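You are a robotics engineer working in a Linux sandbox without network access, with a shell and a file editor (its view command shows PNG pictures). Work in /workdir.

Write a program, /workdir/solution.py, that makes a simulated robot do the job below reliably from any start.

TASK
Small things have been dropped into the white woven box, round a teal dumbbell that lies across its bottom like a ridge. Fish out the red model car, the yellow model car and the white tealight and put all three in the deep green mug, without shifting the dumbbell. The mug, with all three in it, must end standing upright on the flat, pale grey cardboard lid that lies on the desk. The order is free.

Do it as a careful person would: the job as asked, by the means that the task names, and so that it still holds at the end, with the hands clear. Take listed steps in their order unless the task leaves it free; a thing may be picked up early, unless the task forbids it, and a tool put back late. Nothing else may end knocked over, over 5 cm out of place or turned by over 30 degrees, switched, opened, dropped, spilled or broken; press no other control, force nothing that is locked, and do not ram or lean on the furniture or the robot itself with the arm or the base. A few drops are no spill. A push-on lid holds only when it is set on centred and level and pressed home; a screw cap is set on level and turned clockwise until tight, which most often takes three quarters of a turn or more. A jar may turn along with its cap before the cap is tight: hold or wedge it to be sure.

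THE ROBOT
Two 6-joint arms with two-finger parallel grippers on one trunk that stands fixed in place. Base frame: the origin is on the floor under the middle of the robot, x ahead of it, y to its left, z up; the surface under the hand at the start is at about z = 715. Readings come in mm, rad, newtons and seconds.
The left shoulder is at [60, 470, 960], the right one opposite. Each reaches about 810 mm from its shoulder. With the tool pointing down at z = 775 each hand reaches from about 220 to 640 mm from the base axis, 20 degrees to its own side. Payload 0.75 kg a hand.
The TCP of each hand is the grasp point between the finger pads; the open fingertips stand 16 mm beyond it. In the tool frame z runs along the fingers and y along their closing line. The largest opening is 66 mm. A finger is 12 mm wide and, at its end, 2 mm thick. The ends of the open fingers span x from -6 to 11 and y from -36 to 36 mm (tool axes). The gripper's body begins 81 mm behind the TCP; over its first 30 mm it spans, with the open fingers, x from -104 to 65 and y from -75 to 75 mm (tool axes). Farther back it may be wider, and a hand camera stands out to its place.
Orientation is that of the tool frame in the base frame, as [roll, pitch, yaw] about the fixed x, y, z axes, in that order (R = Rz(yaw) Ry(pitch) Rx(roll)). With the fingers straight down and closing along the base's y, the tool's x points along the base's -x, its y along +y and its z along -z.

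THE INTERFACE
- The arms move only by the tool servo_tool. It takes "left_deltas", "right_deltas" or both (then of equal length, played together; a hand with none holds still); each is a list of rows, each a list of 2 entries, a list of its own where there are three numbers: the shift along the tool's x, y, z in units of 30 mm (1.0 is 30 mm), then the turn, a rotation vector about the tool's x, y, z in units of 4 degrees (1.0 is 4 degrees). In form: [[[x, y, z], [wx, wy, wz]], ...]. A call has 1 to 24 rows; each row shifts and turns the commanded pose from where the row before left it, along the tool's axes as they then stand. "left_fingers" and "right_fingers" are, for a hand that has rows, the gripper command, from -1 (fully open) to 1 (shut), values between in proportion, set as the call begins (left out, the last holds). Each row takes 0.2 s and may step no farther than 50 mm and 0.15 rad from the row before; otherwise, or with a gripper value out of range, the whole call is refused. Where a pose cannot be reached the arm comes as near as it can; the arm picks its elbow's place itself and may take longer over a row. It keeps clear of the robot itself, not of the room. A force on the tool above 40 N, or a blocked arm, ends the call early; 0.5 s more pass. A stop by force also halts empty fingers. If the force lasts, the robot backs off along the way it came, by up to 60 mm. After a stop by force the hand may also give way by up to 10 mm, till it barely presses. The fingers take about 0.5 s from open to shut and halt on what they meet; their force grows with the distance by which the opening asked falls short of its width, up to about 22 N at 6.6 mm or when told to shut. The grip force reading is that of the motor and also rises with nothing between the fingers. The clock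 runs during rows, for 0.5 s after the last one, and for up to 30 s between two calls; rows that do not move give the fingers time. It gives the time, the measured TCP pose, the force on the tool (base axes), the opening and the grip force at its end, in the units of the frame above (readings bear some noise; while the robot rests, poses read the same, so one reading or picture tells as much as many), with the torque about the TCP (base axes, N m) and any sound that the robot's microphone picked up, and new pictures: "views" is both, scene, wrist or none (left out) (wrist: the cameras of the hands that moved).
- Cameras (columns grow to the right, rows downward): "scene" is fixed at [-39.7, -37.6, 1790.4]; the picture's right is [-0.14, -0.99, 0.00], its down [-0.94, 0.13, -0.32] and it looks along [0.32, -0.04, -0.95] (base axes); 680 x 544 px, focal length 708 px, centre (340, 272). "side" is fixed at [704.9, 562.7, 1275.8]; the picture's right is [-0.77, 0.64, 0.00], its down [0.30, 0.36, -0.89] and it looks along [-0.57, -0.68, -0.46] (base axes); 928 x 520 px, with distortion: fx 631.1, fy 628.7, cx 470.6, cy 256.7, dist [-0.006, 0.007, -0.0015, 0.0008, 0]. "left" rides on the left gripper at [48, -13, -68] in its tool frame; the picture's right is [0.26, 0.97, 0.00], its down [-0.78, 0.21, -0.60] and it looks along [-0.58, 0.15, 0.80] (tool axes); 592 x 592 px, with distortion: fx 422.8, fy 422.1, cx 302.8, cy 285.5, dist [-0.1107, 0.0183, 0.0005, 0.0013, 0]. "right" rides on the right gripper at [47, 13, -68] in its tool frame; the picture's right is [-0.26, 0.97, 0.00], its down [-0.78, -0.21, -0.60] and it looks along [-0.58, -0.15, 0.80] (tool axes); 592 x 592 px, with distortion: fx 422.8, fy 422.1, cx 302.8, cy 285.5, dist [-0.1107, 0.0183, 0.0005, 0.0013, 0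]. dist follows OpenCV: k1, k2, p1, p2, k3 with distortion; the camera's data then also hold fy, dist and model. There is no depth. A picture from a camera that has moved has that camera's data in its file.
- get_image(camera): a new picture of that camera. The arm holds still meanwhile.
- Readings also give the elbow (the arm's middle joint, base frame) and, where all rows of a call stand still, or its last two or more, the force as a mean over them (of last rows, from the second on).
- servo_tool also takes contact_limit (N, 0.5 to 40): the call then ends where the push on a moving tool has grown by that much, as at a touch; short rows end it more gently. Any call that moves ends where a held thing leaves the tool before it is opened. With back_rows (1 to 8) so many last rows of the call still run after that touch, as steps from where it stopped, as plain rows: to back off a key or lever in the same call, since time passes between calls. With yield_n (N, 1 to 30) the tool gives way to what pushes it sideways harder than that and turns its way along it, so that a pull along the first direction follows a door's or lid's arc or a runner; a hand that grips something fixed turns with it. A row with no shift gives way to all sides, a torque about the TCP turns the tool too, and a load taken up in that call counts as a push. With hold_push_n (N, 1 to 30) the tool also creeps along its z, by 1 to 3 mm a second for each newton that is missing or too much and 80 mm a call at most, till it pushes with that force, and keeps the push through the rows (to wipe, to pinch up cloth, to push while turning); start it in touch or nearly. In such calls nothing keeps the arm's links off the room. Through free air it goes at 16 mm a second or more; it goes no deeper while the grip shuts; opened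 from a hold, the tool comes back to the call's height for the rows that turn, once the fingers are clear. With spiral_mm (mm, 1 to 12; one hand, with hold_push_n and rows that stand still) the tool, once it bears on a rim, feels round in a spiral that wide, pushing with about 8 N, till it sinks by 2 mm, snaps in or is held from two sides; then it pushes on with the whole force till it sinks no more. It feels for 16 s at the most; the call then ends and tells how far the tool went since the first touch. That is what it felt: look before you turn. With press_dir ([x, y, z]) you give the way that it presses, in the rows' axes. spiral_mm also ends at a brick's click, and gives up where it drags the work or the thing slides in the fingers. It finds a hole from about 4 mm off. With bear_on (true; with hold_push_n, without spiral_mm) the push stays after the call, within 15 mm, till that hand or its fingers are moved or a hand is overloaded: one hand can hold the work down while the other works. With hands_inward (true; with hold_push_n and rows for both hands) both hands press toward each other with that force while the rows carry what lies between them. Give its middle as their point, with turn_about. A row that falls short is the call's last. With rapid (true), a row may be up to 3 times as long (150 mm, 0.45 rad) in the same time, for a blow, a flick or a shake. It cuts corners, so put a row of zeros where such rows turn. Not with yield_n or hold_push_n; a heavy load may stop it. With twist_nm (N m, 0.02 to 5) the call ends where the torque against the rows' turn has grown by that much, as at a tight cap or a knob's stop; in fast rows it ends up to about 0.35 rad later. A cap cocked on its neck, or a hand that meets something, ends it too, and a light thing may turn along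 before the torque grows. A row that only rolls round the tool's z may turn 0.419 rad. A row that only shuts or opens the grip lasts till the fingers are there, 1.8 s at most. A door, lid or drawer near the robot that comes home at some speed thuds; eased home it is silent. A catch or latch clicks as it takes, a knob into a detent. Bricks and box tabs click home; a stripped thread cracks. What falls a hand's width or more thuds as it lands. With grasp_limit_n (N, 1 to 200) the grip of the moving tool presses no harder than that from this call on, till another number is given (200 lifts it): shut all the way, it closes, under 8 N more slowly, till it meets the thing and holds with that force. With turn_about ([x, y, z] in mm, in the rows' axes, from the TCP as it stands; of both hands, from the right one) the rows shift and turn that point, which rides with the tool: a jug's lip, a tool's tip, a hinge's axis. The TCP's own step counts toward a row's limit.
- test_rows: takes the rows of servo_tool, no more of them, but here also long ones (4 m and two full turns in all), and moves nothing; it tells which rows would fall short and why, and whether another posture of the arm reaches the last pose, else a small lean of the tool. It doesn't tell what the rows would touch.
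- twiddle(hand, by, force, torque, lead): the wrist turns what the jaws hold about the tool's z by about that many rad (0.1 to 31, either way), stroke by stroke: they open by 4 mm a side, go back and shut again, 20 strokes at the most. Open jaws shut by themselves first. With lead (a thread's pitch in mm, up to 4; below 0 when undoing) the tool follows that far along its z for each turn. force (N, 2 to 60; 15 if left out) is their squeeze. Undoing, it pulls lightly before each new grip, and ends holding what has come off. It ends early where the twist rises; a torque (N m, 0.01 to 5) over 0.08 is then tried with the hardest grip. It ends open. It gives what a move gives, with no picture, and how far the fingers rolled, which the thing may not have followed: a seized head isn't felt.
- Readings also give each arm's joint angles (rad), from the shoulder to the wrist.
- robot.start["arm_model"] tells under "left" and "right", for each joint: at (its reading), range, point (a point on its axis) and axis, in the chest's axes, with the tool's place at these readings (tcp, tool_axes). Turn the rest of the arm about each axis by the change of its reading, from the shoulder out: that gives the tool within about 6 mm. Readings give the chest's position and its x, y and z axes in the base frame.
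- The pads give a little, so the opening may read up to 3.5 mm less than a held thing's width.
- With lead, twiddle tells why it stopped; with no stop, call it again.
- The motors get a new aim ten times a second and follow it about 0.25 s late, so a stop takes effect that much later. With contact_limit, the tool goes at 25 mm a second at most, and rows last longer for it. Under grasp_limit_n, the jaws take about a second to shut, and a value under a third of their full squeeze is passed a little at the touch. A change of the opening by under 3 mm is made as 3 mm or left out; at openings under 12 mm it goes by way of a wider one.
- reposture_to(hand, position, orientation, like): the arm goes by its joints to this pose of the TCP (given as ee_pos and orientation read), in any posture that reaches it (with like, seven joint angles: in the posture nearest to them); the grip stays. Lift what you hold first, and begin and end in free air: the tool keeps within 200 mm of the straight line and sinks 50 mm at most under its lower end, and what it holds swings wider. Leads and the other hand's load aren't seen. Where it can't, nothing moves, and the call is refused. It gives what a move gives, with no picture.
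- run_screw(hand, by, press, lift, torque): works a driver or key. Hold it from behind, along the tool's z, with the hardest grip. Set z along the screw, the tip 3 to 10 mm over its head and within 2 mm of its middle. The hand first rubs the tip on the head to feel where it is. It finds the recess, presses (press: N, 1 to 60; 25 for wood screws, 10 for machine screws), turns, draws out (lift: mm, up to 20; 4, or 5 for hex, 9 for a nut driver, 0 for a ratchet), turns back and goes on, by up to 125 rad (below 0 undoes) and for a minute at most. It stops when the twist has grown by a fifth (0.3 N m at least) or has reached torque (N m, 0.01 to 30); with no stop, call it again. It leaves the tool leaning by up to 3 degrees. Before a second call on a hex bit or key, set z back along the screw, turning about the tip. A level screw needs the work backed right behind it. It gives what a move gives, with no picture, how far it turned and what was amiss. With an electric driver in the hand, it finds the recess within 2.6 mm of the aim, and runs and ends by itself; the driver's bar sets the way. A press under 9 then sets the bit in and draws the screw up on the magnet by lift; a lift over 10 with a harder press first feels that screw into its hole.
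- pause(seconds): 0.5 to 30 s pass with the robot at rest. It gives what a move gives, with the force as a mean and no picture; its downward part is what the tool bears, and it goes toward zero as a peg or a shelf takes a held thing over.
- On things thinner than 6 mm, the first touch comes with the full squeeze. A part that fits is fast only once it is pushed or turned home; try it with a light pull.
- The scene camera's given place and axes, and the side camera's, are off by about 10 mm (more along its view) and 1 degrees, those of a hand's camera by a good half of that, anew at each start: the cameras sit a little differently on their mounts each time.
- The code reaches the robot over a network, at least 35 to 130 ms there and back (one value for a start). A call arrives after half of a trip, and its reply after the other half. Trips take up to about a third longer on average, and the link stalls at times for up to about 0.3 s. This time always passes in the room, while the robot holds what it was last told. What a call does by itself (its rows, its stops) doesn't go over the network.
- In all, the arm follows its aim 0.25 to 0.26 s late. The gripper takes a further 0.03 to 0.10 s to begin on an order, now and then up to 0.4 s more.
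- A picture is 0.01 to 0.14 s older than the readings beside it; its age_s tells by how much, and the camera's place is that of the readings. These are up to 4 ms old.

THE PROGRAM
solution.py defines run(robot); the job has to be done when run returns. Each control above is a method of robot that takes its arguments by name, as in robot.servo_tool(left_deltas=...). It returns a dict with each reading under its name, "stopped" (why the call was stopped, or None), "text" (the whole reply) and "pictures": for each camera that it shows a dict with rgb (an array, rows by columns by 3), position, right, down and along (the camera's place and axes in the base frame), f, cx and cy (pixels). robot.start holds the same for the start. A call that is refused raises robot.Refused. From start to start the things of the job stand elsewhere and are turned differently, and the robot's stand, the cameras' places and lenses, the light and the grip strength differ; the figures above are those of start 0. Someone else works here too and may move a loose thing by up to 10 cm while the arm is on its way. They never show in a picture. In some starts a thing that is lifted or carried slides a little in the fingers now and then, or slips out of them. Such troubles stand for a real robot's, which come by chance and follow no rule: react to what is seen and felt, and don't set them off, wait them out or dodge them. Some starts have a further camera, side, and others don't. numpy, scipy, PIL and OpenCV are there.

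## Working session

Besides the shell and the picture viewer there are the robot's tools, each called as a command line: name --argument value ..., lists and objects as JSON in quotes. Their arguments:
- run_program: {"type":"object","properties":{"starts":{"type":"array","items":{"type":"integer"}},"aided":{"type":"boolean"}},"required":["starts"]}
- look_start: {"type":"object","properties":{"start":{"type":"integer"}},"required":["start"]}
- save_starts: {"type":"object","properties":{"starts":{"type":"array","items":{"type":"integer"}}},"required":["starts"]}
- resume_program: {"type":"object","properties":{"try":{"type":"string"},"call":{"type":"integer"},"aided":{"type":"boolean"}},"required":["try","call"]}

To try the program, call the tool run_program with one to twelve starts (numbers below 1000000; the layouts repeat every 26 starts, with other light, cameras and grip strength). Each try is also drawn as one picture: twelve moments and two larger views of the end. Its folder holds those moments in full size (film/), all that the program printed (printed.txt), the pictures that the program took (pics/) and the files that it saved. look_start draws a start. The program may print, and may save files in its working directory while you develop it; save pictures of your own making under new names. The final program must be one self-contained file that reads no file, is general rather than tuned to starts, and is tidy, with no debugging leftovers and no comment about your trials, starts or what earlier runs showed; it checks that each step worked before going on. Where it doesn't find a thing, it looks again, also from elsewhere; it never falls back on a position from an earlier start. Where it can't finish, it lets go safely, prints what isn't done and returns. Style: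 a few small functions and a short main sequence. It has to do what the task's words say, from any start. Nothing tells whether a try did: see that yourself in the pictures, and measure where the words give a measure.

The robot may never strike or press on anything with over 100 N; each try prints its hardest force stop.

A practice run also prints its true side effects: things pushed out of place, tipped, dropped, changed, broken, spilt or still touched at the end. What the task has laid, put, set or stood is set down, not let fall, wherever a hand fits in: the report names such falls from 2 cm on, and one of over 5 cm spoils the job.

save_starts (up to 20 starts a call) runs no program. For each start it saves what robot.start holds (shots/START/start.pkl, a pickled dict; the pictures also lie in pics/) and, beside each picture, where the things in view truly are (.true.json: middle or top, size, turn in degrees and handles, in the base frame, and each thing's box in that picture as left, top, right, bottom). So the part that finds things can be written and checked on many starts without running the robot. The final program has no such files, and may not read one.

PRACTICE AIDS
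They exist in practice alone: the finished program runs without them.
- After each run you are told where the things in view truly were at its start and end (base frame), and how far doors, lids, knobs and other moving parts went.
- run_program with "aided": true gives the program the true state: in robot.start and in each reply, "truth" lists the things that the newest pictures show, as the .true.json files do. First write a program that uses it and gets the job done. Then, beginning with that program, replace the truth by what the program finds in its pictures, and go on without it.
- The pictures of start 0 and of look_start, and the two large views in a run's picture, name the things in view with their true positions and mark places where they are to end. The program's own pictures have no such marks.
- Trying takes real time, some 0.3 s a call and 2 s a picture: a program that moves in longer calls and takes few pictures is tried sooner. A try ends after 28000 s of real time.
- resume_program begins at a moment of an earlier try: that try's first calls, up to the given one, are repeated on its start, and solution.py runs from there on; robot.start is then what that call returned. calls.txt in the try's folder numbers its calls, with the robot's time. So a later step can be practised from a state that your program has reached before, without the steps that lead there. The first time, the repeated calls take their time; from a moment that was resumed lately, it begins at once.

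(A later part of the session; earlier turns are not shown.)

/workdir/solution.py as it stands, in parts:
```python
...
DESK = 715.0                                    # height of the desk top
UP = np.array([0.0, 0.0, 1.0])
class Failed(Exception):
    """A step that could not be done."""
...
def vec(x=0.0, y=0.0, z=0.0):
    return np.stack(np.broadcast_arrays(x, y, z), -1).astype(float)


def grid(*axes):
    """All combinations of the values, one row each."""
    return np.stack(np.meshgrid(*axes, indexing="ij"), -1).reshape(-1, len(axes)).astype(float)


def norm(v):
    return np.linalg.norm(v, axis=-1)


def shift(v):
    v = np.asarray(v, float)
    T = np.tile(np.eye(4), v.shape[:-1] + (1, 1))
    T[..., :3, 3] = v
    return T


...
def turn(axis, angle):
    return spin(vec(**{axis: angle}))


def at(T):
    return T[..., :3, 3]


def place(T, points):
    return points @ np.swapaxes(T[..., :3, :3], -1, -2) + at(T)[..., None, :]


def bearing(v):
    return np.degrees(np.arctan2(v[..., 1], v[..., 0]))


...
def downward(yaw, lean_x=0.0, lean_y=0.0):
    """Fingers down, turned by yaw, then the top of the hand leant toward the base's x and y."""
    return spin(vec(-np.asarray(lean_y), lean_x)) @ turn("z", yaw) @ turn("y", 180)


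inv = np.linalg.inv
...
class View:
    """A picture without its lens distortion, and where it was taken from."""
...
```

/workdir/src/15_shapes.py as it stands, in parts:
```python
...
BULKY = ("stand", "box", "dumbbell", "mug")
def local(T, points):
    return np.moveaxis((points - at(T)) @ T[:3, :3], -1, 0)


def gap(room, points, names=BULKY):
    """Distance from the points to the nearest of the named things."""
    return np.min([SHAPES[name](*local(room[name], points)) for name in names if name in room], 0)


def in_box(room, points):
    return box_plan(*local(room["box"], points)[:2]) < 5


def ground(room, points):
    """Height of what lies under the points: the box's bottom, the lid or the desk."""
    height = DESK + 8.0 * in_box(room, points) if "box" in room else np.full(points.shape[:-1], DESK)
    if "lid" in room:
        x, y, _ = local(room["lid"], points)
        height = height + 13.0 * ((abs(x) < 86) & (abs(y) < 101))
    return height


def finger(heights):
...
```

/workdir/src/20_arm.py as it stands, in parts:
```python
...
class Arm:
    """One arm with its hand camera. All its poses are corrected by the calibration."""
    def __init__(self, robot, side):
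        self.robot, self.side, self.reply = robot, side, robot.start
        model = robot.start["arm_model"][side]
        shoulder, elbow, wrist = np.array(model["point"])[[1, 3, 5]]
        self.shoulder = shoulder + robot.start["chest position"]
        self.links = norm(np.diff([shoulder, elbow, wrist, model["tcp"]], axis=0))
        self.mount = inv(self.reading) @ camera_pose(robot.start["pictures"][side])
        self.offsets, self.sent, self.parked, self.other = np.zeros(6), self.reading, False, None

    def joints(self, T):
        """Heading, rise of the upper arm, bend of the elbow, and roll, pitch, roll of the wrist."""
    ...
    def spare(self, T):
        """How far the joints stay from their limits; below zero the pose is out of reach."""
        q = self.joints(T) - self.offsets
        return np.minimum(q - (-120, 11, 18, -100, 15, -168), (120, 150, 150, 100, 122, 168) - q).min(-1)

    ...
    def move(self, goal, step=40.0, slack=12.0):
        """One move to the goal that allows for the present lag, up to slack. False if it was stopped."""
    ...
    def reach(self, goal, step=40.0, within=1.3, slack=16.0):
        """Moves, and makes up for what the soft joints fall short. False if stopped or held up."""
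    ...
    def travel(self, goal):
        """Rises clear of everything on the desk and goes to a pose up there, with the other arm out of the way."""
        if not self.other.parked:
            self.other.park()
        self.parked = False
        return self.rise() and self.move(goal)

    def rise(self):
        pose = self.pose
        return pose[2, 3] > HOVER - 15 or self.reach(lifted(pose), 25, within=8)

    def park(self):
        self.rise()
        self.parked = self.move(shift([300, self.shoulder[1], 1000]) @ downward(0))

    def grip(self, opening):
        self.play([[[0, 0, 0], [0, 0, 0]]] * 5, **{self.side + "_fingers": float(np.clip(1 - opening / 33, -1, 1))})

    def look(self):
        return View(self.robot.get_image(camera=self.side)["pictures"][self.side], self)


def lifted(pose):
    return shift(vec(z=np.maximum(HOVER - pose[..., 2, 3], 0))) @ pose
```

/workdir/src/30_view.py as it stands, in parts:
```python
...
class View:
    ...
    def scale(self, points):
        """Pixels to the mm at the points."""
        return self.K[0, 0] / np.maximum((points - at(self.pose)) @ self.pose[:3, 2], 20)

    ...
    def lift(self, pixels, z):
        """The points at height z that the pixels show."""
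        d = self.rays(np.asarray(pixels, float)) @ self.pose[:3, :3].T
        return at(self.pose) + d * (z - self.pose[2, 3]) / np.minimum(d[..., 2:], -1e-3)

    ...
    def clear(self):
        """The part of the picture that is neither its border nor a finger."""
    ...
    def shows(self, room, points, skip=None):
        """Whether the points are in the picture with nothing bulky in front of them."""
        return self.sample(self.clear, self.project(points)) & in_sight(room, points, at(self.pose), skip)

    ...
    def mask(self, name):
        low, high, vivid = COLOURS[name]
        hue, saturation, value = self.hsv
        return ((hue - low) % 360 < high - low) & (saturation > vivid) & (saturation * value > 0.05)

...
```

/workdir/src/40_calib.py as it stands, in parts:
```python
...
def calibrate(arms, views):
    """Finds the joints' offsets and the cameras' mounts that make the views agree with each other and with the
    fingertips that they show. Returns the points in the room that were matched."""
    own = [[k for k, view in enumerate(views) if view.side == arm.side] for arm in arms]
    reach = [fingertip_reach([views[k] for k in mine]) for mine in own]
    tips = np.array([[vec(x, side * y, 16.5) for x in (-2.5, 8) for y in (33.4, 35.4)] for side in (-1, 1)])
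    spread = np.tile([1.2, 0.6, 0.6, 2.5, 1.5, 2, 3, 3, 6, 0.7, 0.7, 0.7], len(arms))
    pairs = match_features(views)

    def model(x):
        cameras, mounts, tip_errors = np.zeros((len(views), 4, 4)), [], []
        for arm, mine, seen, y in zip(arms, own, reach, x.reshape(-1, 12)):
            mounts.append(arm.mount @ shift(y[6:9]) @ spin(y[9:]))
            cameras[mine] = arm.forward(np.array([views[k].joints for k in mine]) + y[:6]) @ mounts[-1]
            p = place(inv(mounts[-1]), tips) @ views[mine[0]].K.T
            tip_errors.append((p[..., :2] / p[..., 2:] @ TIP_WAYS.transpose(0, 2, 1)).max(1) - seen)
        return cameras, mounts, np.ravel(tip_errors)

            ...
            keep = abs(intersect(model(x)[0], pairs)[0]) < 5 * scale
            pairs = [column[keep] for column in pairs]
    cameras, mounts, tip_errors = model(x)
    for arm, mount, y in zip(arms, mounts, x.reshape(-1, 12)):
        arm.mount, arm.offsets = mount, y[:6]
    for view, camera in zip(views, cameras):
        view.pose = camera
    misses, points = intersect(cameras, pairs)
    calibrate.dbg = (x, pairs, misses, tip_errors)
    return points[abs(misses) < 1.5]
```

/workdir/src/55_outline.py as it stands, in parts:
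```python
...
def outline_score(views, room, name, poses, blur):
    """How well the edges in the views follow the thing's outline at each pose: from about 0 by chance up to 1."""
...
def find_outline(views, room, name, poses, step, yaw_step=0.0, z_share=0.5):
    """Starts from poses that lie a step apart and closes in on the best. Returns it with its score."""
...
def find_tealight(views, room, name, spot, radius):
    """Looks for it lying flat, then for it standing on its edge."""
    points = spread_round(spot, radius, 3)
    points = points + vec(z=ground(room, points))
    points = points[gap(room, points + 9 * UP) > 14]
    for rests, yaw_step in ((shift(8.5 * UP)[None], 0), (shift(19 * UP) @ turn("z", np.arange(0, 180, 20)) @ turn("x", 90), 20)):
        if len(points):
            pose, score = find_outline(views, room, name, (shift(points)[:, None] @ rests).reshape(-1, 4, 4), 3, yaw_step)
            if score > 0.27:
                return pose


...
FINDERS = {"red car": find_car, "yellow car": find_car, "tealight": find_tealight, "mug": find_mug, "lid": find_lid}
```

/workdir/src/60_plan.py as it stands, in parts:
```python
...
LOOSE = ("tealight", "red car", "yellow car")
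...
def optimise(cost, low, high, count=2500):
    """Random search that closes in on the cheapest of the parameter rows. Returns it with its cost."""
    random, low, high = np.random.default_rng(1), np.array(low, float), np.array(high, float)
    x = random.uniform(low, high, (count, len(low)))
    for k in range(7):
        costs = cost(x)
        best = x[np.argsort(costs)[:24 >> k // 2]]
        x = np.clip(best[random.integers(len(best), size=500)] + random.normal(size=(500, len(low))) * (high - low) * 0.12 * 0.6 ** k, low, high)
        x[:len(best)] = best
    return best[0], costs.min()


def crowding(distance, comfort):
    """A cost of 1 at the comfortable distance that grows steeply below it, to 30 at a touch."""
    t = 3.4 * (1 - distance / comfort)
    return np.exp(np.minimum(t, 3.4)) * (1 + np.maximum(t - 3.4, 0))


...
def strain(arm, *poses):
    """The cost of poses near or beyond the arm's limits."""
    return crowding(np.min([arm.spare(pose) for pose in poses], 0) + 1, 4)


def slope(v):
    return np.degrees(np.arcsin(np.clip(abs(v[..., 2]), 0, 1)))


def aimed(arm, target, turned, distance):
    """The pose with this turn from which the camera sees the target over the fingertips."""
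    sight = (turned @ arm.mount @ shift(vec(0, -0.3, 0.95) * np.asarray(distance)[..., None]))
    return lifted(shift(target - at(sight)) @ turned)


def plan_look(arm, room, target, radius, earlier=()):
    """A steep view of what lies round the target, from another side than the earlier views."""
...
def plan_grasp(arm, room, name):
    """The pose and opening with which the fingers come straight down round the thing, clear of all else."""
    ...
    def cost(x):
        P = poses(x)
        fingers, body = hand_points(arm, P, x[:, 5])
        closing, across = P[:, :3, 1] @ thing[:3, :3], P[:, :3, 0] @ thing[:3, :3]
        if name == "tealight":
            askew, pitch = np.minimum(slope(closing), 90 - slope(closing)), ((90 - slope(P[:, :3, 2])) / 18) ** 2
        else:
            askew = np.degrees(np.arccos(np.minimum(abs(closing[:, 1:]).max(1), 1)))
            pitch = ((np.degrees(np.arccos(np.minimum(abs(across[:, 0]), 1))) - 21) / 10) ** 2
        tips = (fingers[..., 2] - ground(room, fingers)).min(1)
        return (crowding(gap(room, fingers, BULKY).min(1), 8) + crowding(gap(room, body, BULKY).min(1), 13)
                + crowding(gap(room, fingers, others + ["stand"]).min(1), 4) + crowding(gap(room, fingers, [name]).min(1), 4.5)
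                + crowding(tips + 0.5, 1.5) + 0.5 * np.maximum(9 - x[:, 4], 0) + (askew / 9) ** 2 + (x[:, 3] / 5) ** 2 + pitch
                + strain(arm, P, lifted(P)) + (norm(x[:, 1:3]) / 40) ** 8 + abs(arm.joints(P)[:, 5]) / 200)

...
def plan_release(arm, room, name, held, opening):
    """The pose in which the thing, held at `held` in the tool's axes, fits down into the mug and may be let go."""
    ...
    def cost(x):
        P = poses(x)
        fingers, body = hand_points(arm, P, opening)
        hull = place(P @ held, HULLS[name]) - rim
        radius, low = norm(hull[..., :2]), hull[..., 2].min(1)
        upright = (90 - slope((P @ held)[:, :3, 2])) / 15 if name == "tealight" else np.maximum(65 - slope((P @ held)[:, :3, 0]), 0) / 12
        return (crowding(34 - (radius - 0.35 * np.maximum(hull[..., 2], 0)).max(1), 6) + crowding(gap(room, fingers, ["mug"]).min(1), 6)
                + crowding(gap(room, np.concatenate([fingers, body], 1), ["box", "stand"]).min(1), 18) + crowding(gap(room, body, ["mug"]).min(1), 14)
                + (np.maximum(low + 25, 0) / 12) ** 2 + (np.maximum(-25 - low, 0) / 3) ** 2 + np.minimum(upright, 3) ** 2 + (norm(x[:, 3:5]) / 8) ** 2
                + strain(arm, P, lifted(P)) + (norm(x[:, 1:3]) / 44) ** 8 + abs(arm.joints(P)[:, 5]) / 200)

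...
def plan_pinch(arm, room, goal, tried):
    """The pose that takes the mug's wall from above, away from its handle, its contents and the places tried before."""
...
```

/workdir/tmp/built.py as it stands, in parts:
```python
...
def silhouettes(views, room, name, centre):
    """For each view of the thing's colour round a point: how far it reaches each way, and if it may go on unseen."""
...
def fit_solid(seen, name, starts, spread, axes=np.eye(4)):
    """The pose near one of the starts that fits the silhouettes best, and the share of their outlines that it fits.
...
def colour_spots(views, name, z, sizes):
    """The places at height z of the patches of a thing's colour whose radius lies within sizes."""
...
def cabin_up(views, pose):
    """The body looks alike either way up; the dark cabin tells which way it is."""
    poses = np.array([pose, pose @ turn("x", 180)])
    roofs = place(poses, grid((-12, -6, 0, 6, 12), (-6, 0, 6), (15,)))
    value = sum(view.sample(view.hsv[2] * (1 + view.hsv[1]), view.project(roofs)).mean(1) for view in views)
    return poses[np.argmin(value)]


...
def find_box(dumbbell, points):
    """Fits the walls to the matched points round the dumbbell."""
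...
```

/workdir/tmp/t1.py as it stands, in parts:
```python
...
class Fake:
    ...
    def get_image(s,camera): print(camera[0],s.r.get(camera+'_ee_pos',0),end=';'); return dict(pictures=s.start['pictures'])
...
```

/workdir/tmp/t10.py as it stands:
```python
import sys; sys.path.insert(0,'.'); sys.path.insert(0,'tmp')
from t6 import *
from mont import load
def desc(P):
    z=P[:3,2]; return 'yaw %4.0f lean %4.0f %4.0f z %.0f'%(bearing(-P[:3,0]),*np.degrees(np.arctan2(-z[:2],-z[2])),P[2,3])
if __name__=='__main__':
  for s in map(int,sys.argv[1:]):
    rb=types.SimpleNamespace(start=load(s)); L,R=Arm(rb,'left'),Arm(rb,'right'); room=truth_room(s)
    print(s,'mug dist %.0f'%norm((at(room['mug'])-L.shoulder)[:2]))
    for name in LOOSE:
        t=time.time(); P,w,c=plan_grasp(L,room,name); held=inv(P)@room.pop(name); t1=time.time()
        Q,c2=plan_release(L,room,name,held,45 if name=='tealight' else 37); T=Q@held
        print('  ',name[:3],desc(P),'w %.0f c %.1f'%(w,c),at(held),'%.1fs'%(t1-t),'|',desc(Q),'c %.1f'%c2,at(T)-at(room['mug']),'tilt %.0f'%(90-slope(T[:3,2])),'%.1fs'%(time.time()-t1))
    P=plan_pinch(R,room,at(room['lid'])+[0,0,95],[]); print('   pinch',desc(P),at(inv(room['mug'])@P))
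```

```bash
cd /workdir; python - <<'EOF'
s=open('src/60_plan.py').read()
s=s.replace("crowding(gap(room, body, BULKY).min(1), 13)","crowding(gap(room, body, BULKY).min(1), 11)").replace("[name]).min(1), 4.5)","[name]).min(1), 4)")
s=s.replace("crowding(tips + 0.5, 1.5) + 0.5 * np.maximum(9 - x[:, 4], 0)","crowding(tips + 1.5, 1.5) + 0.9 * np.maximum(8 - x[:, 4], 0)")
s=s.replace("""strain(arm, P, lifted(P)) + (norm(x[:, 1:3]) / 44) ** 8 + abs(arm.joints(P)[:, 5]) / 200)""","""strain(arm, P, lifted(P)) + (norm(x[:, 1:3]) / 44) ** 8 + norm(arm.joints(P) - arm.joints(arm.pose)) / 150)""")
s=s.replace('''        for k in range(7):''','''        for k in range(7):''')
open('src/60_plan.py','w').write(s)
s=open('src/15_shapes.py').read()
s=s.replace('''    return height

''','''    if "mug" in room:
        height = np.where(norm((points - at(room["mug"]))[..., :2]) < 34, room["mug"][2, 3] - 87, height)
    return height

''').replace("the box's bottom, the lid or the desk","the desk, the lid, or the bottom of the box or the mug")
open('src/15_shapes.py','w').write(s)
s=open('src/55_outline.py').read()
s=s.replace("            if score > 0.27:\n","            each = [outline_score([view], room, name, pose[None], 0)[0] for view in views if view.shows(room, at(pose) + 9 * UP)]\n            if score > 0.27 and len(each) > 1 and np.percentile(each, 25) > 0.2:\n")
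s+='''

def recheck(view, room, name):
    """A closer measure of a thing from one view; None if it is no longer about where it was."""
    pose = room[name]
    if name in SOLIDS:
        seen = silhouettes([view], room, name, at(pose))
        found, score = fit_solid(seen, name, [pose], (8, 8, 1.5, 0.5, 0.5, 8)) if seen else (pose, 0)
        return found if score > 0.45 else None
    offsets = np.arange(-12, 13, 2)
    found, score = find_outline([view], room, name, shift(grid(offsets, offsets, (0,))) @ pose, 2, z_share=0.7)
    return found if score > 0.25 else None


def in_hand(view, room, name, held):
    """The thing's pose in the tool's axes, now that it may have slid or swung between the fingers."""
    tool = view.pose @ inv(view.arm.mount)
    seen = silhouettes([view], room, name, at(tool @ held)) if name in SOLIDS else []
    if not seen:
        return held
    swings = shift(at(held)) @ turn("y", np.arange(0, 180, 20)) @ shift(-at(held)) @ held
    starts = tool @ (shift(grid((-15, 0, 15), (0,), (0, 15)))[:, None] @ swings).reshape(-1, 4, 4)
    found, score = fit_solid(seen, name, starts, (15, 1, 15, 2, 25, 2), tool)
    return inv(tool) @ cabin_up([view], found) if score > 0.4 else held
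'''
open('src/55_outline.py','w').write(s)
s=open('src/40_calib.py').read()
s=s.replace("    calibrate.dbg = (x, pairs, misses, tip_errors)\n    return points[abs(misses) < 1.5]\n","""    good = abs(misses) < 1.5
    enough = all((np.isin(pairs[0], mine) & np.isin(pairs[1], mine) & good).sum() > 120 for mine in own)
    return points[good], enough and np.percentile(abs(tip_errors), 90) < 4
""").replace("Returns the points in the room that were matched.","Returns the points in the room that were matched, and whether the fit is sound.")
s=s.replace("mounts.append(arm.mount @ shift","mounts.append(arm.nominal_mount @ shift")
open('src/40_calib.py','w').write(s)
s=open('src/20_arm.py').read()
s=s.replace("self.mount = inv(self.reading)","self.mount = self.nominal_mount = inv(self.reading)")
open('src/20_arm.py','w').write(s)
EOF
cat > src/70_job.py <<'EOF'


# ---------------------------------------------------------------- the steps of the job

DESK_SPOTS = grid((310, 530), (-450, -250, -50, 150, 350, 550), (DESK + 15,))
# turn of the hand, its lean outward and sideways, and the camera's distance
CALIBRATION_VIEWS = [(0, 10, 0, 400), (50, 0, 10, 300), (110, 5, 15, 330), (140, -10, 15, 270), (80, -20, -5, 380), (20, -15, 20, 290),
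                     (-30, 5, -20, 330), (-60, 5, -5, 260), (-100, -15, -15, 380), (-140, -15, -5, 290), (-80, -12, 10, 340)]


def nearer(arms, point):
    return arms[0] if point[1] > -170 else arms[1]


def look_at(arm, room, target, radius, count=2):
    views = []
    for _ in range(count):
        arm.travel(plan_look(arm, room, target, radius, views))
        views.append(arm.look())
    return views


def look_round(arm, target):
    """Views of the target with the joints in many different postures."""
    outward, mirror = turn("z", bearing(target - arm.shoulder)), np.sign(arm.shoulder[1])
    for yaw, out, side, distance in CALIBRATION_VIEWS:
        pose = aimed(arm, target, outward @ downward(yaw * mirror, out, side * mirror), distance)
        poses = shift(-np.arange(0, 300, 15)[:, None] * outward[:3, 0]) @ pose
        if (arm.spare(poses) > 0).any() and arm.travel(poses[np.argmax(arm.spare(poses) > 0)]):
            yield arm.look()


def glimpse_dumbbell(robot, arms, room):
    for arm in arms:
        arm.grip(66)
        arm.park()
    overviews = (look_at(nearer(arms, spot), room, spot, 180, 1) for spot in DESK_SPOTS[np.argsort(abs(DESK_SPOTS[:, 1]))])
    for views in itertools.chain([[View(robot.get_image(camera="scene")["pictures"]["scene"])]], overviews):
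        for spot in colour_spots(views, "dumbbell", DESK + 50, (45, 140)):
            return spot
    raise Failed("the dumbbell was not found")


def survey(robot, arms, room):
    """Calibrates both arms on the box and its surroundings, and finds the things of the job."""
    spot, views = glimpse_dumbbell(robot, arms, room), []
    for attempt in range(2):
        views += look_round(arms[1], spot + (70, -150, 40 * attempt))
        views += look_round(arms[0], spot + (0, 0, 40 * attempt - 25))
        points, sound = calibrate(arms, views)
        if sound:
            break
    else:
        raise Failed("the hand cameras could not be calibrated")
    own = [view for view in views if view.arm is arms[0]]
    spot = min(colour_spots(own, "dumbbell", DESK + 45, (80, 130)) or [spot], key=lambda other: norm(other - spot))
    starts = shift(vec(*spot[:2], DESK + 41)) @ turn("z", np.arange(0, 180, 15))
    room["dumbbell"], _ = fit_solid(silhouettes(own, room, "dumbbell", spot), "dumbbell", starts, (40, 40, 5, 1, 1, 30))
    room["box"] = find_box(room["dumbbell"], points)
    for name, seen, centre, radius in [(name, own, at(room["box"]), 175) for name in LOOSE] + [("mug", views[::2], vec(400, -100), 330)]:
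        pose = FINDERS[name](seen, room, name, centre, radius)
        if pose is not None:
            room[name] = pose


def locate(arms, room, name, hint=None, by=None):
    """Looks for a thing where it was last, then in the box, then all over the desk."""
    last = room.pop(name, None)
    hints = [spot for spot in (hint, None if last is None else at(last)) if spot is not None][:1]
    inside = list(place(room["box"], grid((0,), (-80, 80), (20,)))) + list(place(room["box"], grid((-60, 60), (-90, 90), (20,))))
    outside = sorted(DESK_SPOTS, key=lambda spot: norm(spot - (hints + [vec(350, -350)])[0]))
    for spot in hints + inside * (name in LOOSE) + outside:
        views = look_at(by or nearer(arms, spot), room, spot, 50 if name in LOOSE and in_box(room, spot) else 120)
        pose = FINDERS[name](views, room, name, spot, 170)
        if pose is not None and norm((at(pose) - spot)[:2]) > 60:
            closer = look_at(by or nearer(arms, at(pose)), room, at(pose), 120 if name == "lid" else 35)
            pose = FINDERS[name](closer, room, name, at(pose), 30)
        if pose is not None:
            room[name] = pose
            return
    raise Failed(f"the {name} was not found")


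def holds(arm):
    return arm.opening > 10


def pick(arm, room, name, grasp, opening):
    """Takes the thing and lifts it clear. Returns its pose in the tool's axes, or None."""
    arm.travel(lifted(grasp))
    arm.grip(opening)
    if not (arm.reach(lifted(grasp), within=4) and arm.reach(shift(55 * UP) @ grasp, 25, within=2)):
        return None
    pose = recheck(arm.look(), room, name)
    if pose is None or norm(at(pose) - at(room[name])) > 8:
        return None
    grasp, room[name] = shift((at(pose) - at(room[name])) * (1, 1, 0)) @ grasp, pose
    if not (arm.reach(shift(25 * UP) @ grasp, 15) and arm.reach(shift(5 * UP) @ grasp, 10) and arm.move(shift(-2.5 * UP) @ grasp, 4)):
        return None
    arm.grip(0)
    held = inv(arm.pose) @ pose
    held[1, 3] = 0
    if not holds(arm):
        arm.grip(opening)
        return None
    return held if arm.reach(shift(30 * UP) @ grasp, 10, within=6) and holds(arm) and arm.rise() and holds(arm) else None


def drop_in(arms, arm, room, name, held):
    """Lowers the held thing into the mug and lets go. False if it was lost on the way."""
    opening = max(arm.opening + 8, 37)
    for _ in range(6):
        if not holds(arm):
            return False
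        held = in_hand(arm.look(), room, name, held)
        release, cost = plan_release(arm, room, name, held, opening)
        if not (arm.travel(lifted(release)) and arm.reach(shift(42 * UP) @ release, 25)):
            continue
        view = arm.look()
        now, mug = in_hand(view, room, name, held), recheck(view, room, "mug")
        if mug is None:
            locate(arms, room, "mug", by=arm)
            continue
        moved, room["mug"] = at(mug) - at(room["mug"]), mug
        if max(norm(moved) / 3, norm(at(now) - at(held)), 30 * norm(np.cross(now[:3, 0], held[:3, 0]))) > 4:
            continue
        release = shift(moved * (1, 1, 0)) @ release
        if arm.reach(shift(16 * UP) @ release, 10) and holds(arm):
            arm.reach(release, 6, within=3)
            arm.grip(opening)
            return arm.rise()
    raise Failed(f"the {name} could not be lowered into the mug")


def lies_in_mug(views, room, name):
    """Whether the views show the thing down in the mug; its place there is noted."""
    rim = at(room["mug"])
    if name == "tealight":
        return find_tealight(views, room, name, rim, 24) is not None
    through = [view.mask(name) & (norm(view.lift(grid(*map(range, view.rgb.shape[:2]))[:, ::-1], rim[2]) - rim) < 34).reshape(view.rgb.shape[:2]) for view in views]
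    return any(mask.sum() > 40 * view.scale(rim) ** 2 for mask, view in zip(through, views))


def fetch(arms, room, name):
    """Gets one thing into the mug, from wherever it lies or comes to lie."""
    if name not in room:
        locate(arms, room, name)
    for _ in range(8):
        arm = nearer(arms, at(room[name]))
        grasp, opening, cost = plan_grasp(arm, room, name)
        held = pick(arm, room, name, grasp, opening)
        if held is not None:
            del room[name]
            drop_in(arms, arm, room, name, held)
            below = vec(*at(arm.pose)[:2], DESK + 20)
            arm.grip(66)
            if lies_in_mug(look_at(arm, room, at(room["mug"]) - 55 * UP, 15), room, name):
                return
        else:
            below = None
            arm.rise()
            arm.grip(66)
        locate(arms, room, name, below)
    raise Failed(f"the {name} could not be got into the mug")


def set_down(arm, goal):
    """Lowers the load toward the goal and on, until something takes its weight."""
    arm.reach(shift(8 * UP) @ goal, 8, within=2, slack=45)
    heights = []
    while len(heights) < 16 and (len(heights) < 5 or heights[-5] - heights[-1] > 3):
        arm.move(shift(-4 * UP) @ shift((at(goal) - at(arm.pose)) * (0.5, 0.5, 0)) @ shift(at(arm.pose) - at(goal)) @ goal, slack=45)
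        heights.append(arm.pose[2, 3])


def carry_mug(arms, room, goal, tried):
    """Takes the mug by its wall and stands it so that the middle of its rim comes to the goal."""
    arm = arms[1]
    pinch = plan_pinch(arm, room, goal, tried)
    arm.travel(lifted(pinch))
    arm.grip(28)
    mug = recheck(arm.look(), room, "mug") if arm.reach(shift(55 * UP) @ pinch, 25) else None
    if mug is None or norm(at(mug) - at(room["mug"])) > 12:
        return
    pinch, room["mug"] = shift(at(mug) - at(room["mug"])) @ pinch, mug
    if arm.reach(shift(30 * UP) @ pinch, 12) and arm.reach(pinch, 8, within=2):
        arm.grip(0)
        there = shift(goal - at(mug)) @ pinch
        height = max(pinch[2, 3] + 30, there[2, 3] + 23)
        for part in np.linspace(0, 1, int(norm(at(there) - at(pinch)) / 70) + 2):
            way = vec(*(at(pinch) + part * (at(there) - at(pinch)))[:2], height)
            if arm.opening < 1.5 or not arm.reach(shift(way - at(pinch)) @ pinch, 12, within=3, slack=45):
                break
        else:
            set_down(arm, there)
        room["mug"] = shift(at(arm.pose) - at(pinch)) @ mug
        arm.grip(28)
    else:
        tried.append(pinch)
    arm.rise()


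def stand_on_lid(arms, room):
    tried = []
    for _ in range(5):
        arms[1].grip(66)
        for name in ("lid", "mug"):
            locate(arms, room, name, by=arms[1])
        x, y, _ = local(room["lid"], at(room["mug"]))
        if abs(x) < 42 and abs(y) < 57:
            return
        carry_mug(arms, room, at(room["lid"]) * (1, 1, 0) + (DESK + 108) * UP, tried)
    raise Failed("the mug could not be stood on the lid")


def run(robot):
    arms = [Arm(robot, "left"), Arm(robot, "right")]
    arms[0].other, arms[1].other = arms[::-1]
    room = {"stand": np.eye(4)}
    try:
        survey(robot, arms, room)
        if "mug" not in room:
            locate(arms, room, "mug")
        for name in LOOSE:
            fetch(arms, room, name)
        stand_on_lid(arms, room)
    except Failed as failure:
        print("Not done:", failure)
    for arm in arms:
        arm.park()
EOF
cat > dev_tail.py <<'EOF'


# ======== dev tail
import pickle, time, traceback
np.set_printoptions(precision=1, suppress=True, linewidth=250)
_T = dict(depth=0, views=[], truth={}, now=0.0, calls=[])
def _say(*a): print('%5.0f' % _T['now'], ' ' * _T['depth'], *a, file=open('trace.txt', 'a'))
def _d(v):
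    if isinstance(v, View): return 'v%s' % getattr(v, 'n', '?')
    if isinstance(v, Arm): return v.side[0].upper()
    if isinstance(v, np.ndarray) and v.shape == (4, 4):
        z = v[:3, 2]
        if z[2] < -0.6: return '<%s y%.0f l%.0f,%.0f>' % (at(v), bearing(-v[:3, 0]), *np.degrees(np.arctan2(-z[:2], -z[2])))
        return '<%s y%.0f t%.0f sx%.0f>' % (at(v), bearing(v[:3, 0]), np.degrees(np.arccos(np.clip(z[2], -1, 1))), slope(v[:3, 0]))
    if isinstance(v, np.ndarray): return str(v) if v.size < 7 else 'arr%d' % len(v)
    if isinstance(v, (float, np.floating)): return '%.2f' % v
    if isinstance(v, (list, tuple)): return '(' + ' '.join(_d(x) for x in v[:4]) + ('..' if len(v) > 4 else '') + ')'
    if isinstance(v, dict) or v.__class__.__name__ in ('Spy',): return ''
    return str(v)
def _truth(name):
    key = {'red car': 'model car', 'yellow car': 'model car', 'lid': 'box lid'}.get(name, name); o = []
    for t in _T['truth'].get(key, []):
        c = np.array(t['centre'])
        if key == 'mug': c = c + [-19 * np.cos(np.radians(t['yaw'])), -19 * np.sin(np.radians(t['yaw'])), 48]
        o.append('%s y%.0f t%.0f' % (c, t['yaw'], t['tilt']))
    return 'TRUE ' + ' ; '.join(o) if o else ''
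def _freeze(v):
    if isinstance(v, View): return ('view', v.n)
    if isinstance(v, Arm): return ('arm', v.side, v.reading)
    if isinstance(v, dict): return {k: _freeze(x) for k, x in v.items()}
    if isinstance(v, (list, tuple)): return [_freeze(x) for x in v]
    return v if isinstance(v, (np.ndarray, str, int, float, type(None))) else None
def _wrap(fn, enter=False, keep=False, short=False):
    f = globals()[fn]
    def g(*a, **k):
        name = next((x for x in a if isinstance(x, str)), 'mug' if 'mug' in fn or fn == 'set_down' else '')
        tag = ''
        if keep: _T['calls'].append((fn, _freeze(a))); tag = '#%d' % (len(_T['calls']) - 1)
        if enter: _say('>', fn + tag, *[_d(x) for x in a])
        _T['depth'] += 1; t = time.process_time()
        try: r = f(*a, **k)
        finally: _T['depth'] -= 1
        if short: _say(fn, _d(r))
        else: _say('<' if enter else '', fn + tag, *([] if enter else [_d(x) for x in a]), '->', _d(r), '%.0fs' % (time.process_time() - t), _truth(name) if not fn.startswith('plan') else '')
        return r
    globals()[fn] = g
    for n, x in FINDERS.items():
        if x is f: FINDERS[n] = g
for _f in ('survey', 'locate', 'pick', 'drop_in', 'fetch', 'carry_mug', 'set_down', 'stand_on_lid', 'rake'):
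    if _f in globals(): _wrap(_f, True)
for _f in ('find_car', 'find_tealight', 'find_mug', 'find_lid', 'recheck', 'in_hand', 'lies_in_mug', 'plan_grasp', 'plan_release', 'plan_pinch', 'plan_rake', 'find_box', 'calibrate'):
    if _f in globals(): _wrap(_f, keep=True)
for _f in ('fit_solid', 'find_outline', 'glimpse_dumbbell'): _wrap(_f, short=True)
_init, _reach, _grip, _move = View.__init__, Arm.reach, Arm.grip, Arm.move
def _vinit(s, picture, arm=None):
    _init(s, picture, arm); s.n = len(_T['views']); _T['views'].append(s); s.truth = dict(_T['truth'])
def _vreach(s, goal, *a, **k):
    n = _T.get('n', 0); r = _reach(s, goal, *a, **k)
    _say('  reach', _d(goal), r, 'err', at(s.pose) - at(goal), 'lag', s.lag, 'n', _T['n'] - n, 'w', s.opening); return r
def _vgrip(s, w):
    _grip(s, w); _say('  grip %.0f' % w, '->', s.opening, 'at', at(s.pose), 'lag', s.lag)
View.__init__, Arm.reach, Arm.grip = _vinit, _vreach, _vgrip
class Spy:
    def __init__(s, robot): s.robot, s.start = robot, robot.start
    def __getattr__(s, n):
        f = getattr(s.robot, n)
        if not callable(f) or isinstance(f, type): return f
        def g(**k):
            r = f(**k); _T['now'] = r.get('time_s', _T['now']); _T['n'] = _T.get('n', 0) + 1
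            if r.get('stopped'): _say('!! STOP', r['stopped'][:120], 'call', _T['n'])
            if r.get('truth'):
                new = {}
                for t in r['truth']: new.setdefault(t['name'], []).append(t)
                _T['truth'] = new
            return r
        return g
_run = run
def run(robot):
    try: _run(Spy(robot))
    except Exception: _say(traceback.format_exc()); print(traceback.format_exc()[-400:])
    V = [dict({k: x for k, x in v.__dict__.items() if k in ('K', 'pose', 'side', 'joints', 'opening', 'n', 'truth')}, rgb=cv2.imencode('.png', v.rgb)[1]) for v in _T['views']]
    arms = {v.arm.side: (v.arm.offsets, v.arm.mount) for v in _T['views'] if v.arm}
    st = {k: v for k, v in robot.start.items() if k != 'text'}
    st['pictures'] = {k: {a: b for a, b in p.items() if a != 'rgb'} for k, p in st['pictures'].items()}
    pickle.dump(dict(views=V, arms=arms, start=st, calls=_T['calls']), open('log.pkl', 'wb'))
EOF
cat > build.sh <<'EOF'
#!/bin/bash
cd /workdir; cat src/[0-9]*.py > solution.py
if [ "$1" = dev ]; then cat dev_tail.py >> solution.py; fi
python -c "import solution" && wc -l solution.py
EOF
chmod +x build.sh; ./build.sh dev; python tmp/t10.py 0 20
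```

```text
1137 solution.py
0 mug dist 640
   tea yaw   90 lean   -7   10 z 744 w 60 c 9.0 [ 2.7 -4.1 13.5] 0.9s | yaw  138 lean  -10   16 z 825 c 4.6 [3.7 0.3 2.7] tilt 14 0.2s
   red yaw   90 lean   10   18 z 743 w 42 c 7.0 [ 2.7  0.1 11.9] 0.7s | yaw  -75 lean  -14   37 z 830 c 2.1 [ 1.8 -1.6  9.1] tilt 57 0.3s
   yel yaw  -90 lean   -0  -18 z 740 w 41 c 1.0 [2.7 0.4 8.5] 0.7s | yaw  -70 lean  -17   36 z 829 c 2.3 [ 2.4 -1.6 10.2] tilt 56 0.2s
   pinch yaw   70 lean   -0   -0 z 800 [ -2.5  36.5 -10. ]
20 mug dist 666
   tea yaw   90 lean   -8   11 z 744 w 58 c 9.0 [ 2.7 -2.5 13.9] 0.8s | yaw   90 lean  -10   25 z 828 c 5.3 [ 2.7 -3.1  6.6] tilt 14 0.2s
   red yaw   90 lean    8   17 z 744 w 50 c 7.1 [ 2.7  3.4 12.5] 0.6s | yaw   -5 lean  -42    6 z 832 c 2.7 [ 1.   0.1 11.4] tilt 60 0.2s
   yel yaw  -91 lean    0  -17 z 741 w 42 c 1.3 [2.7 0.6 8.8] 0.5s | yaw   -5 lean  -42    6 z 830 c 3.2 [ 1.9 -2.4 12.1] tilt 59 0.2s
   pinch yaw  -11 lean    0   -0 z 800 [  3.7 -36.4 -10. ]
```

run_program --starts '[15,4]' --aided true

```text
start 15: the program ran to its end; ended at 452 s after 351 calls; force stops 0; side effects: none; picture: runs/009_start15/film.png
truly, at the start (base frame, mm): model car middle [380.0, 330.0, 738.0], turned -90.0 degrees; mug middle [317.0, -1.0, 762.0], turned 27.0 degrees; model car middle [340.0, 170.0, 738.0], turned -90.0 degrees; tealight middle [420.0, 170.0, 731.0], turned -90.0 degrees; box lid middle [333.0, -296.0, 721.0], turned -143.0 degrees; dumbbell middle [380.0, 250.0, 756.0], turned 0.0 degrees; woven box middle [380.0, 250.0, 782.0], turned -90.0 degrees; model car rear wheels middle [340.0, 189.0, 729.0], turned to -0.0 degrees (shut 0.0, open 360.0); start key middle [557.0, 5.0, 751.0], slid to -0.0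 (shut 0.0, open 2.0); model car front wheels middle [340.0, 151.0, 729.0], turned to -0.0 degrees (shut 0.0, open 360.0); model car front wheels middle [380.0, 311.0, 729.0], turned to -0.0 degrees (shut 0.0, open 360.0); model car rear wheels middle [380.0, 349.0, 729.0], turned to -0.0 degrees (shut 0.0, open 360.0); timer dial middle [575.0, 85.0, 759.0], turned to 0.0 degrees (shut 0.0, open 270.0); stretch timer middle [570.0, 50.0, 733.0], turned -90.0 degrees; massage ball middle [610.0, 240.0, 752.0], turned -90.0 degrees; hourglass middle [685.0, -55.0, 777.0], turned -90.0 degrees
truly, at the end (base frame, mm): model car middle [334.0, -304.0, 807.0], turned -112.0 degrees; mug middle [351.0, -289.0, 775.0], turned 20.0 degrees; model car middle [334.0, -296.0, 764.0], turned -136.0 degrees; tealight middle [340.0, -282.0, 743.0], turned -112.0 degrees; box lid middle [333.0, -296.0, 721.0], turned -143.0 degrees; dumbbell middle [380.0, 250.0, 756.0], turned 0.0 degrees; model car front wheels middle [330.0, -320.0, 820.0], turned to 39.9 degrees (shut 0.0, open 360.0); model car rear wheels middle [336.0, -304.0, 787.0], turned to 2.5 degrees (shut 0.0, open 360.0); model car front wheels middle [322.0, -307.0, 750.0], turned to 0.6 degrees (shut 0.0, open 360.0); model car rear wheels middle [348.0, -281.0, 760.0], turned to -1.9 degrees (shut 0.0, open 360.0); woven box middle [380.0, 250.0, 782.0], turned -90.0 degrees; left pedal middle [670.0, -538.0, 896.0], turned to -0.0 degrees (shut 0.0, open 360.0); massage ball middle [610.0, 320.0, 752.0], turned -90.0 degrees; dumbbell middle [630.0, 550.0, 741.0], turned -6.0 degrees; dumbbell middle [640.0, 450.0, 741.0], turned 5.0 degrees
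truly, parts that move: model car rear wheels turns from 0 (shut) to 360 (open) degrees: -0 at the start, -0 to -0 on the way, -0 at the end; start key slides from 0 (shut) to 2 (open) mm: -0 at the start, -0 to -0 on the way, -0 at the end; model car front wheels turns from 0 (shut) to 360 (open) degrees: -0 at the start, -0 to -0 on the way, -0 at the end; model car front wheels turns from 0 (shut) to 360 (open) degrees: -0 at the start, -0 to -0 on the way, -0 at the end; model car rear wheels turns from 0 (shut) to 360 (open) degrees: -0 at the start, -0 to -0 on the way, -0 at the end; timer dial turns from 0 (shut) to 270 (open) degrees: 0 at the start, 0 to 0 on the way, 0 at the end; left pedal turns from 0 (shut) to 360 (open) degrees: -0 at the start, -0 to -0 on the way, -0 at the end; model car rear wheels turns from 0 (shut) to 360 (open) degrees: -0 at the start, -3.7 to -0 on the way, -1.9 at the end

start 4: the program ran to its end; ended at 430 s after 331 calls; force stops 4, the hardest at 40 N; side effects: none; picture: runs/009_start4/film.png
truly, at the start (base frame, mm): model car middle [380.0, 230.0, 738.0], turned -90.0 degrees; mug middle [320.0, -162.0, 762.0], turned -91.0 degrees; model car middle [340.0, 70.0, 738.0], turned -90.0 degrees; tealight middle [420.0, 70.0, 731.0], turned -90.0 degrees; box lid middle [364.0, -353.0, 721.0], turned 94.0 degrees; dumbbell middle [380.0, 150.0, 756.0], turned 0.0 degrees; woven box middle [380.0, 150.0, 782.0], turned -90.0 degrees; model car rear wheels middle [340.0, 89.0, 729.0], turned to -0.0 degrees (shut 0.0, open 360.0); model car front wheels middle [340.0, 51.0, 729.0], turned to -0.0 degrees (shut 0.0, open 360.0); model car front wheels middle [380.0, 211.0, 729.0], turned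 to -0.0 degrees (shut 0.0, open 360.0); model car rear wheels middle [380.0, 249.0, 729.0], turned to -0.0 degrees (shut 0.0, open 360.0); timer dial middle [574.0, -16.0, 759.0], turned to 0.0 degrees (shut 0.0, open 270.0); massage ball middle [610.0, 140.0, 752.0], turned -90.0 degrees; massage ball middle [610.0, 220.0, 752.0], turned -90.0 degrees; stretch timer middle [570.0, -50.0, 733.0], turned -90.0 degrees; start key middle [557.0, -95.0, 751.0], slid to -0.0 (shut 0.0, open 2.0)
truly, at the end (base frame, mm): model car middle [367.0, -351.0, 791.0], turned -96.0 degrees; mug middle [366.0, -371.0, 775.0], turned -96.0 degrees; model car middle [365.0, -352.0, 765.0], turned 107.0 degrees; tealight middle [379.0, -363.0, 743.0], turned -135.0 degrees; box lid middle [364.0, -353.0, 721.0], turned 94.0 degrees; dumbbell middle [380.0, 150.0, 756.0], turned 0.0 degrees; model car front wheels middle [366.0, -372.0, 788.0], turned to -0.7 degrees (shut 0.0, open 360.0); model car rear wheels middle [373.0, -371.0, 764.0], turned to 2.9 degrees (shut 0.0, open 360.0); model car rear wheels middle [370.0, -336.0, 777.0], turned to -104.4 degrees (shut 0.0, open 360.0); model car front wheels middle [363.0, -338.0, 749.0], turned to 190.8 degrees (shut 0.0, open 360.0); woven box middle [380.0, 150.0, 782.0], turned -90.0 degrees; dumbbell middle [630.0, 450.0, 741.0], turned -6.0 degrees; left pedal middle [670.0, -638.0, 896.0], turned to -0.0 degrees (shut 0.0, open 360.0); dumbbell middle [640.0, 350.0, 741.0], turned 5.0 degrees
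truly, parts that move: model car rear wheels turns from 0 (shut) to 360 (open) degrees: -0 at the start, -0 to -0 on the way, 0 at the end; model car front wheels turns from 0 (shut) to 360 (open) degrees: -0 at the start, -0 to -0 on the way, 0 at the end; model car front wheels turns from 0 (shut) to 360 (open) degrees: -0 at the start, -0 to -0 on the way, 0 at the end; model car rear wheels turns from 0 (shut) to 360 (open) degrees: -0 at the start, -0 to -0 on the way, 0 at the end; timer dial turns from 0 (shut) to 270 (open) degrees: 0 at the start, 0 to 0 on the way, 0 at the end; start key slides from 0 (shut) to 2 (open) mm: -0 at the start, -0 to -0 on the way, -0 at the end; model car rear wheels turns from 0 (shut) to 360 (open) degrees: -0 at the start, -0 to 8 on the way, 6.2 at the end; model car front wheels turns from 0 (shut) to 360 (open) degrees: -0 at the start, -0 to 0.7 on the way, 0.7 at the end
```

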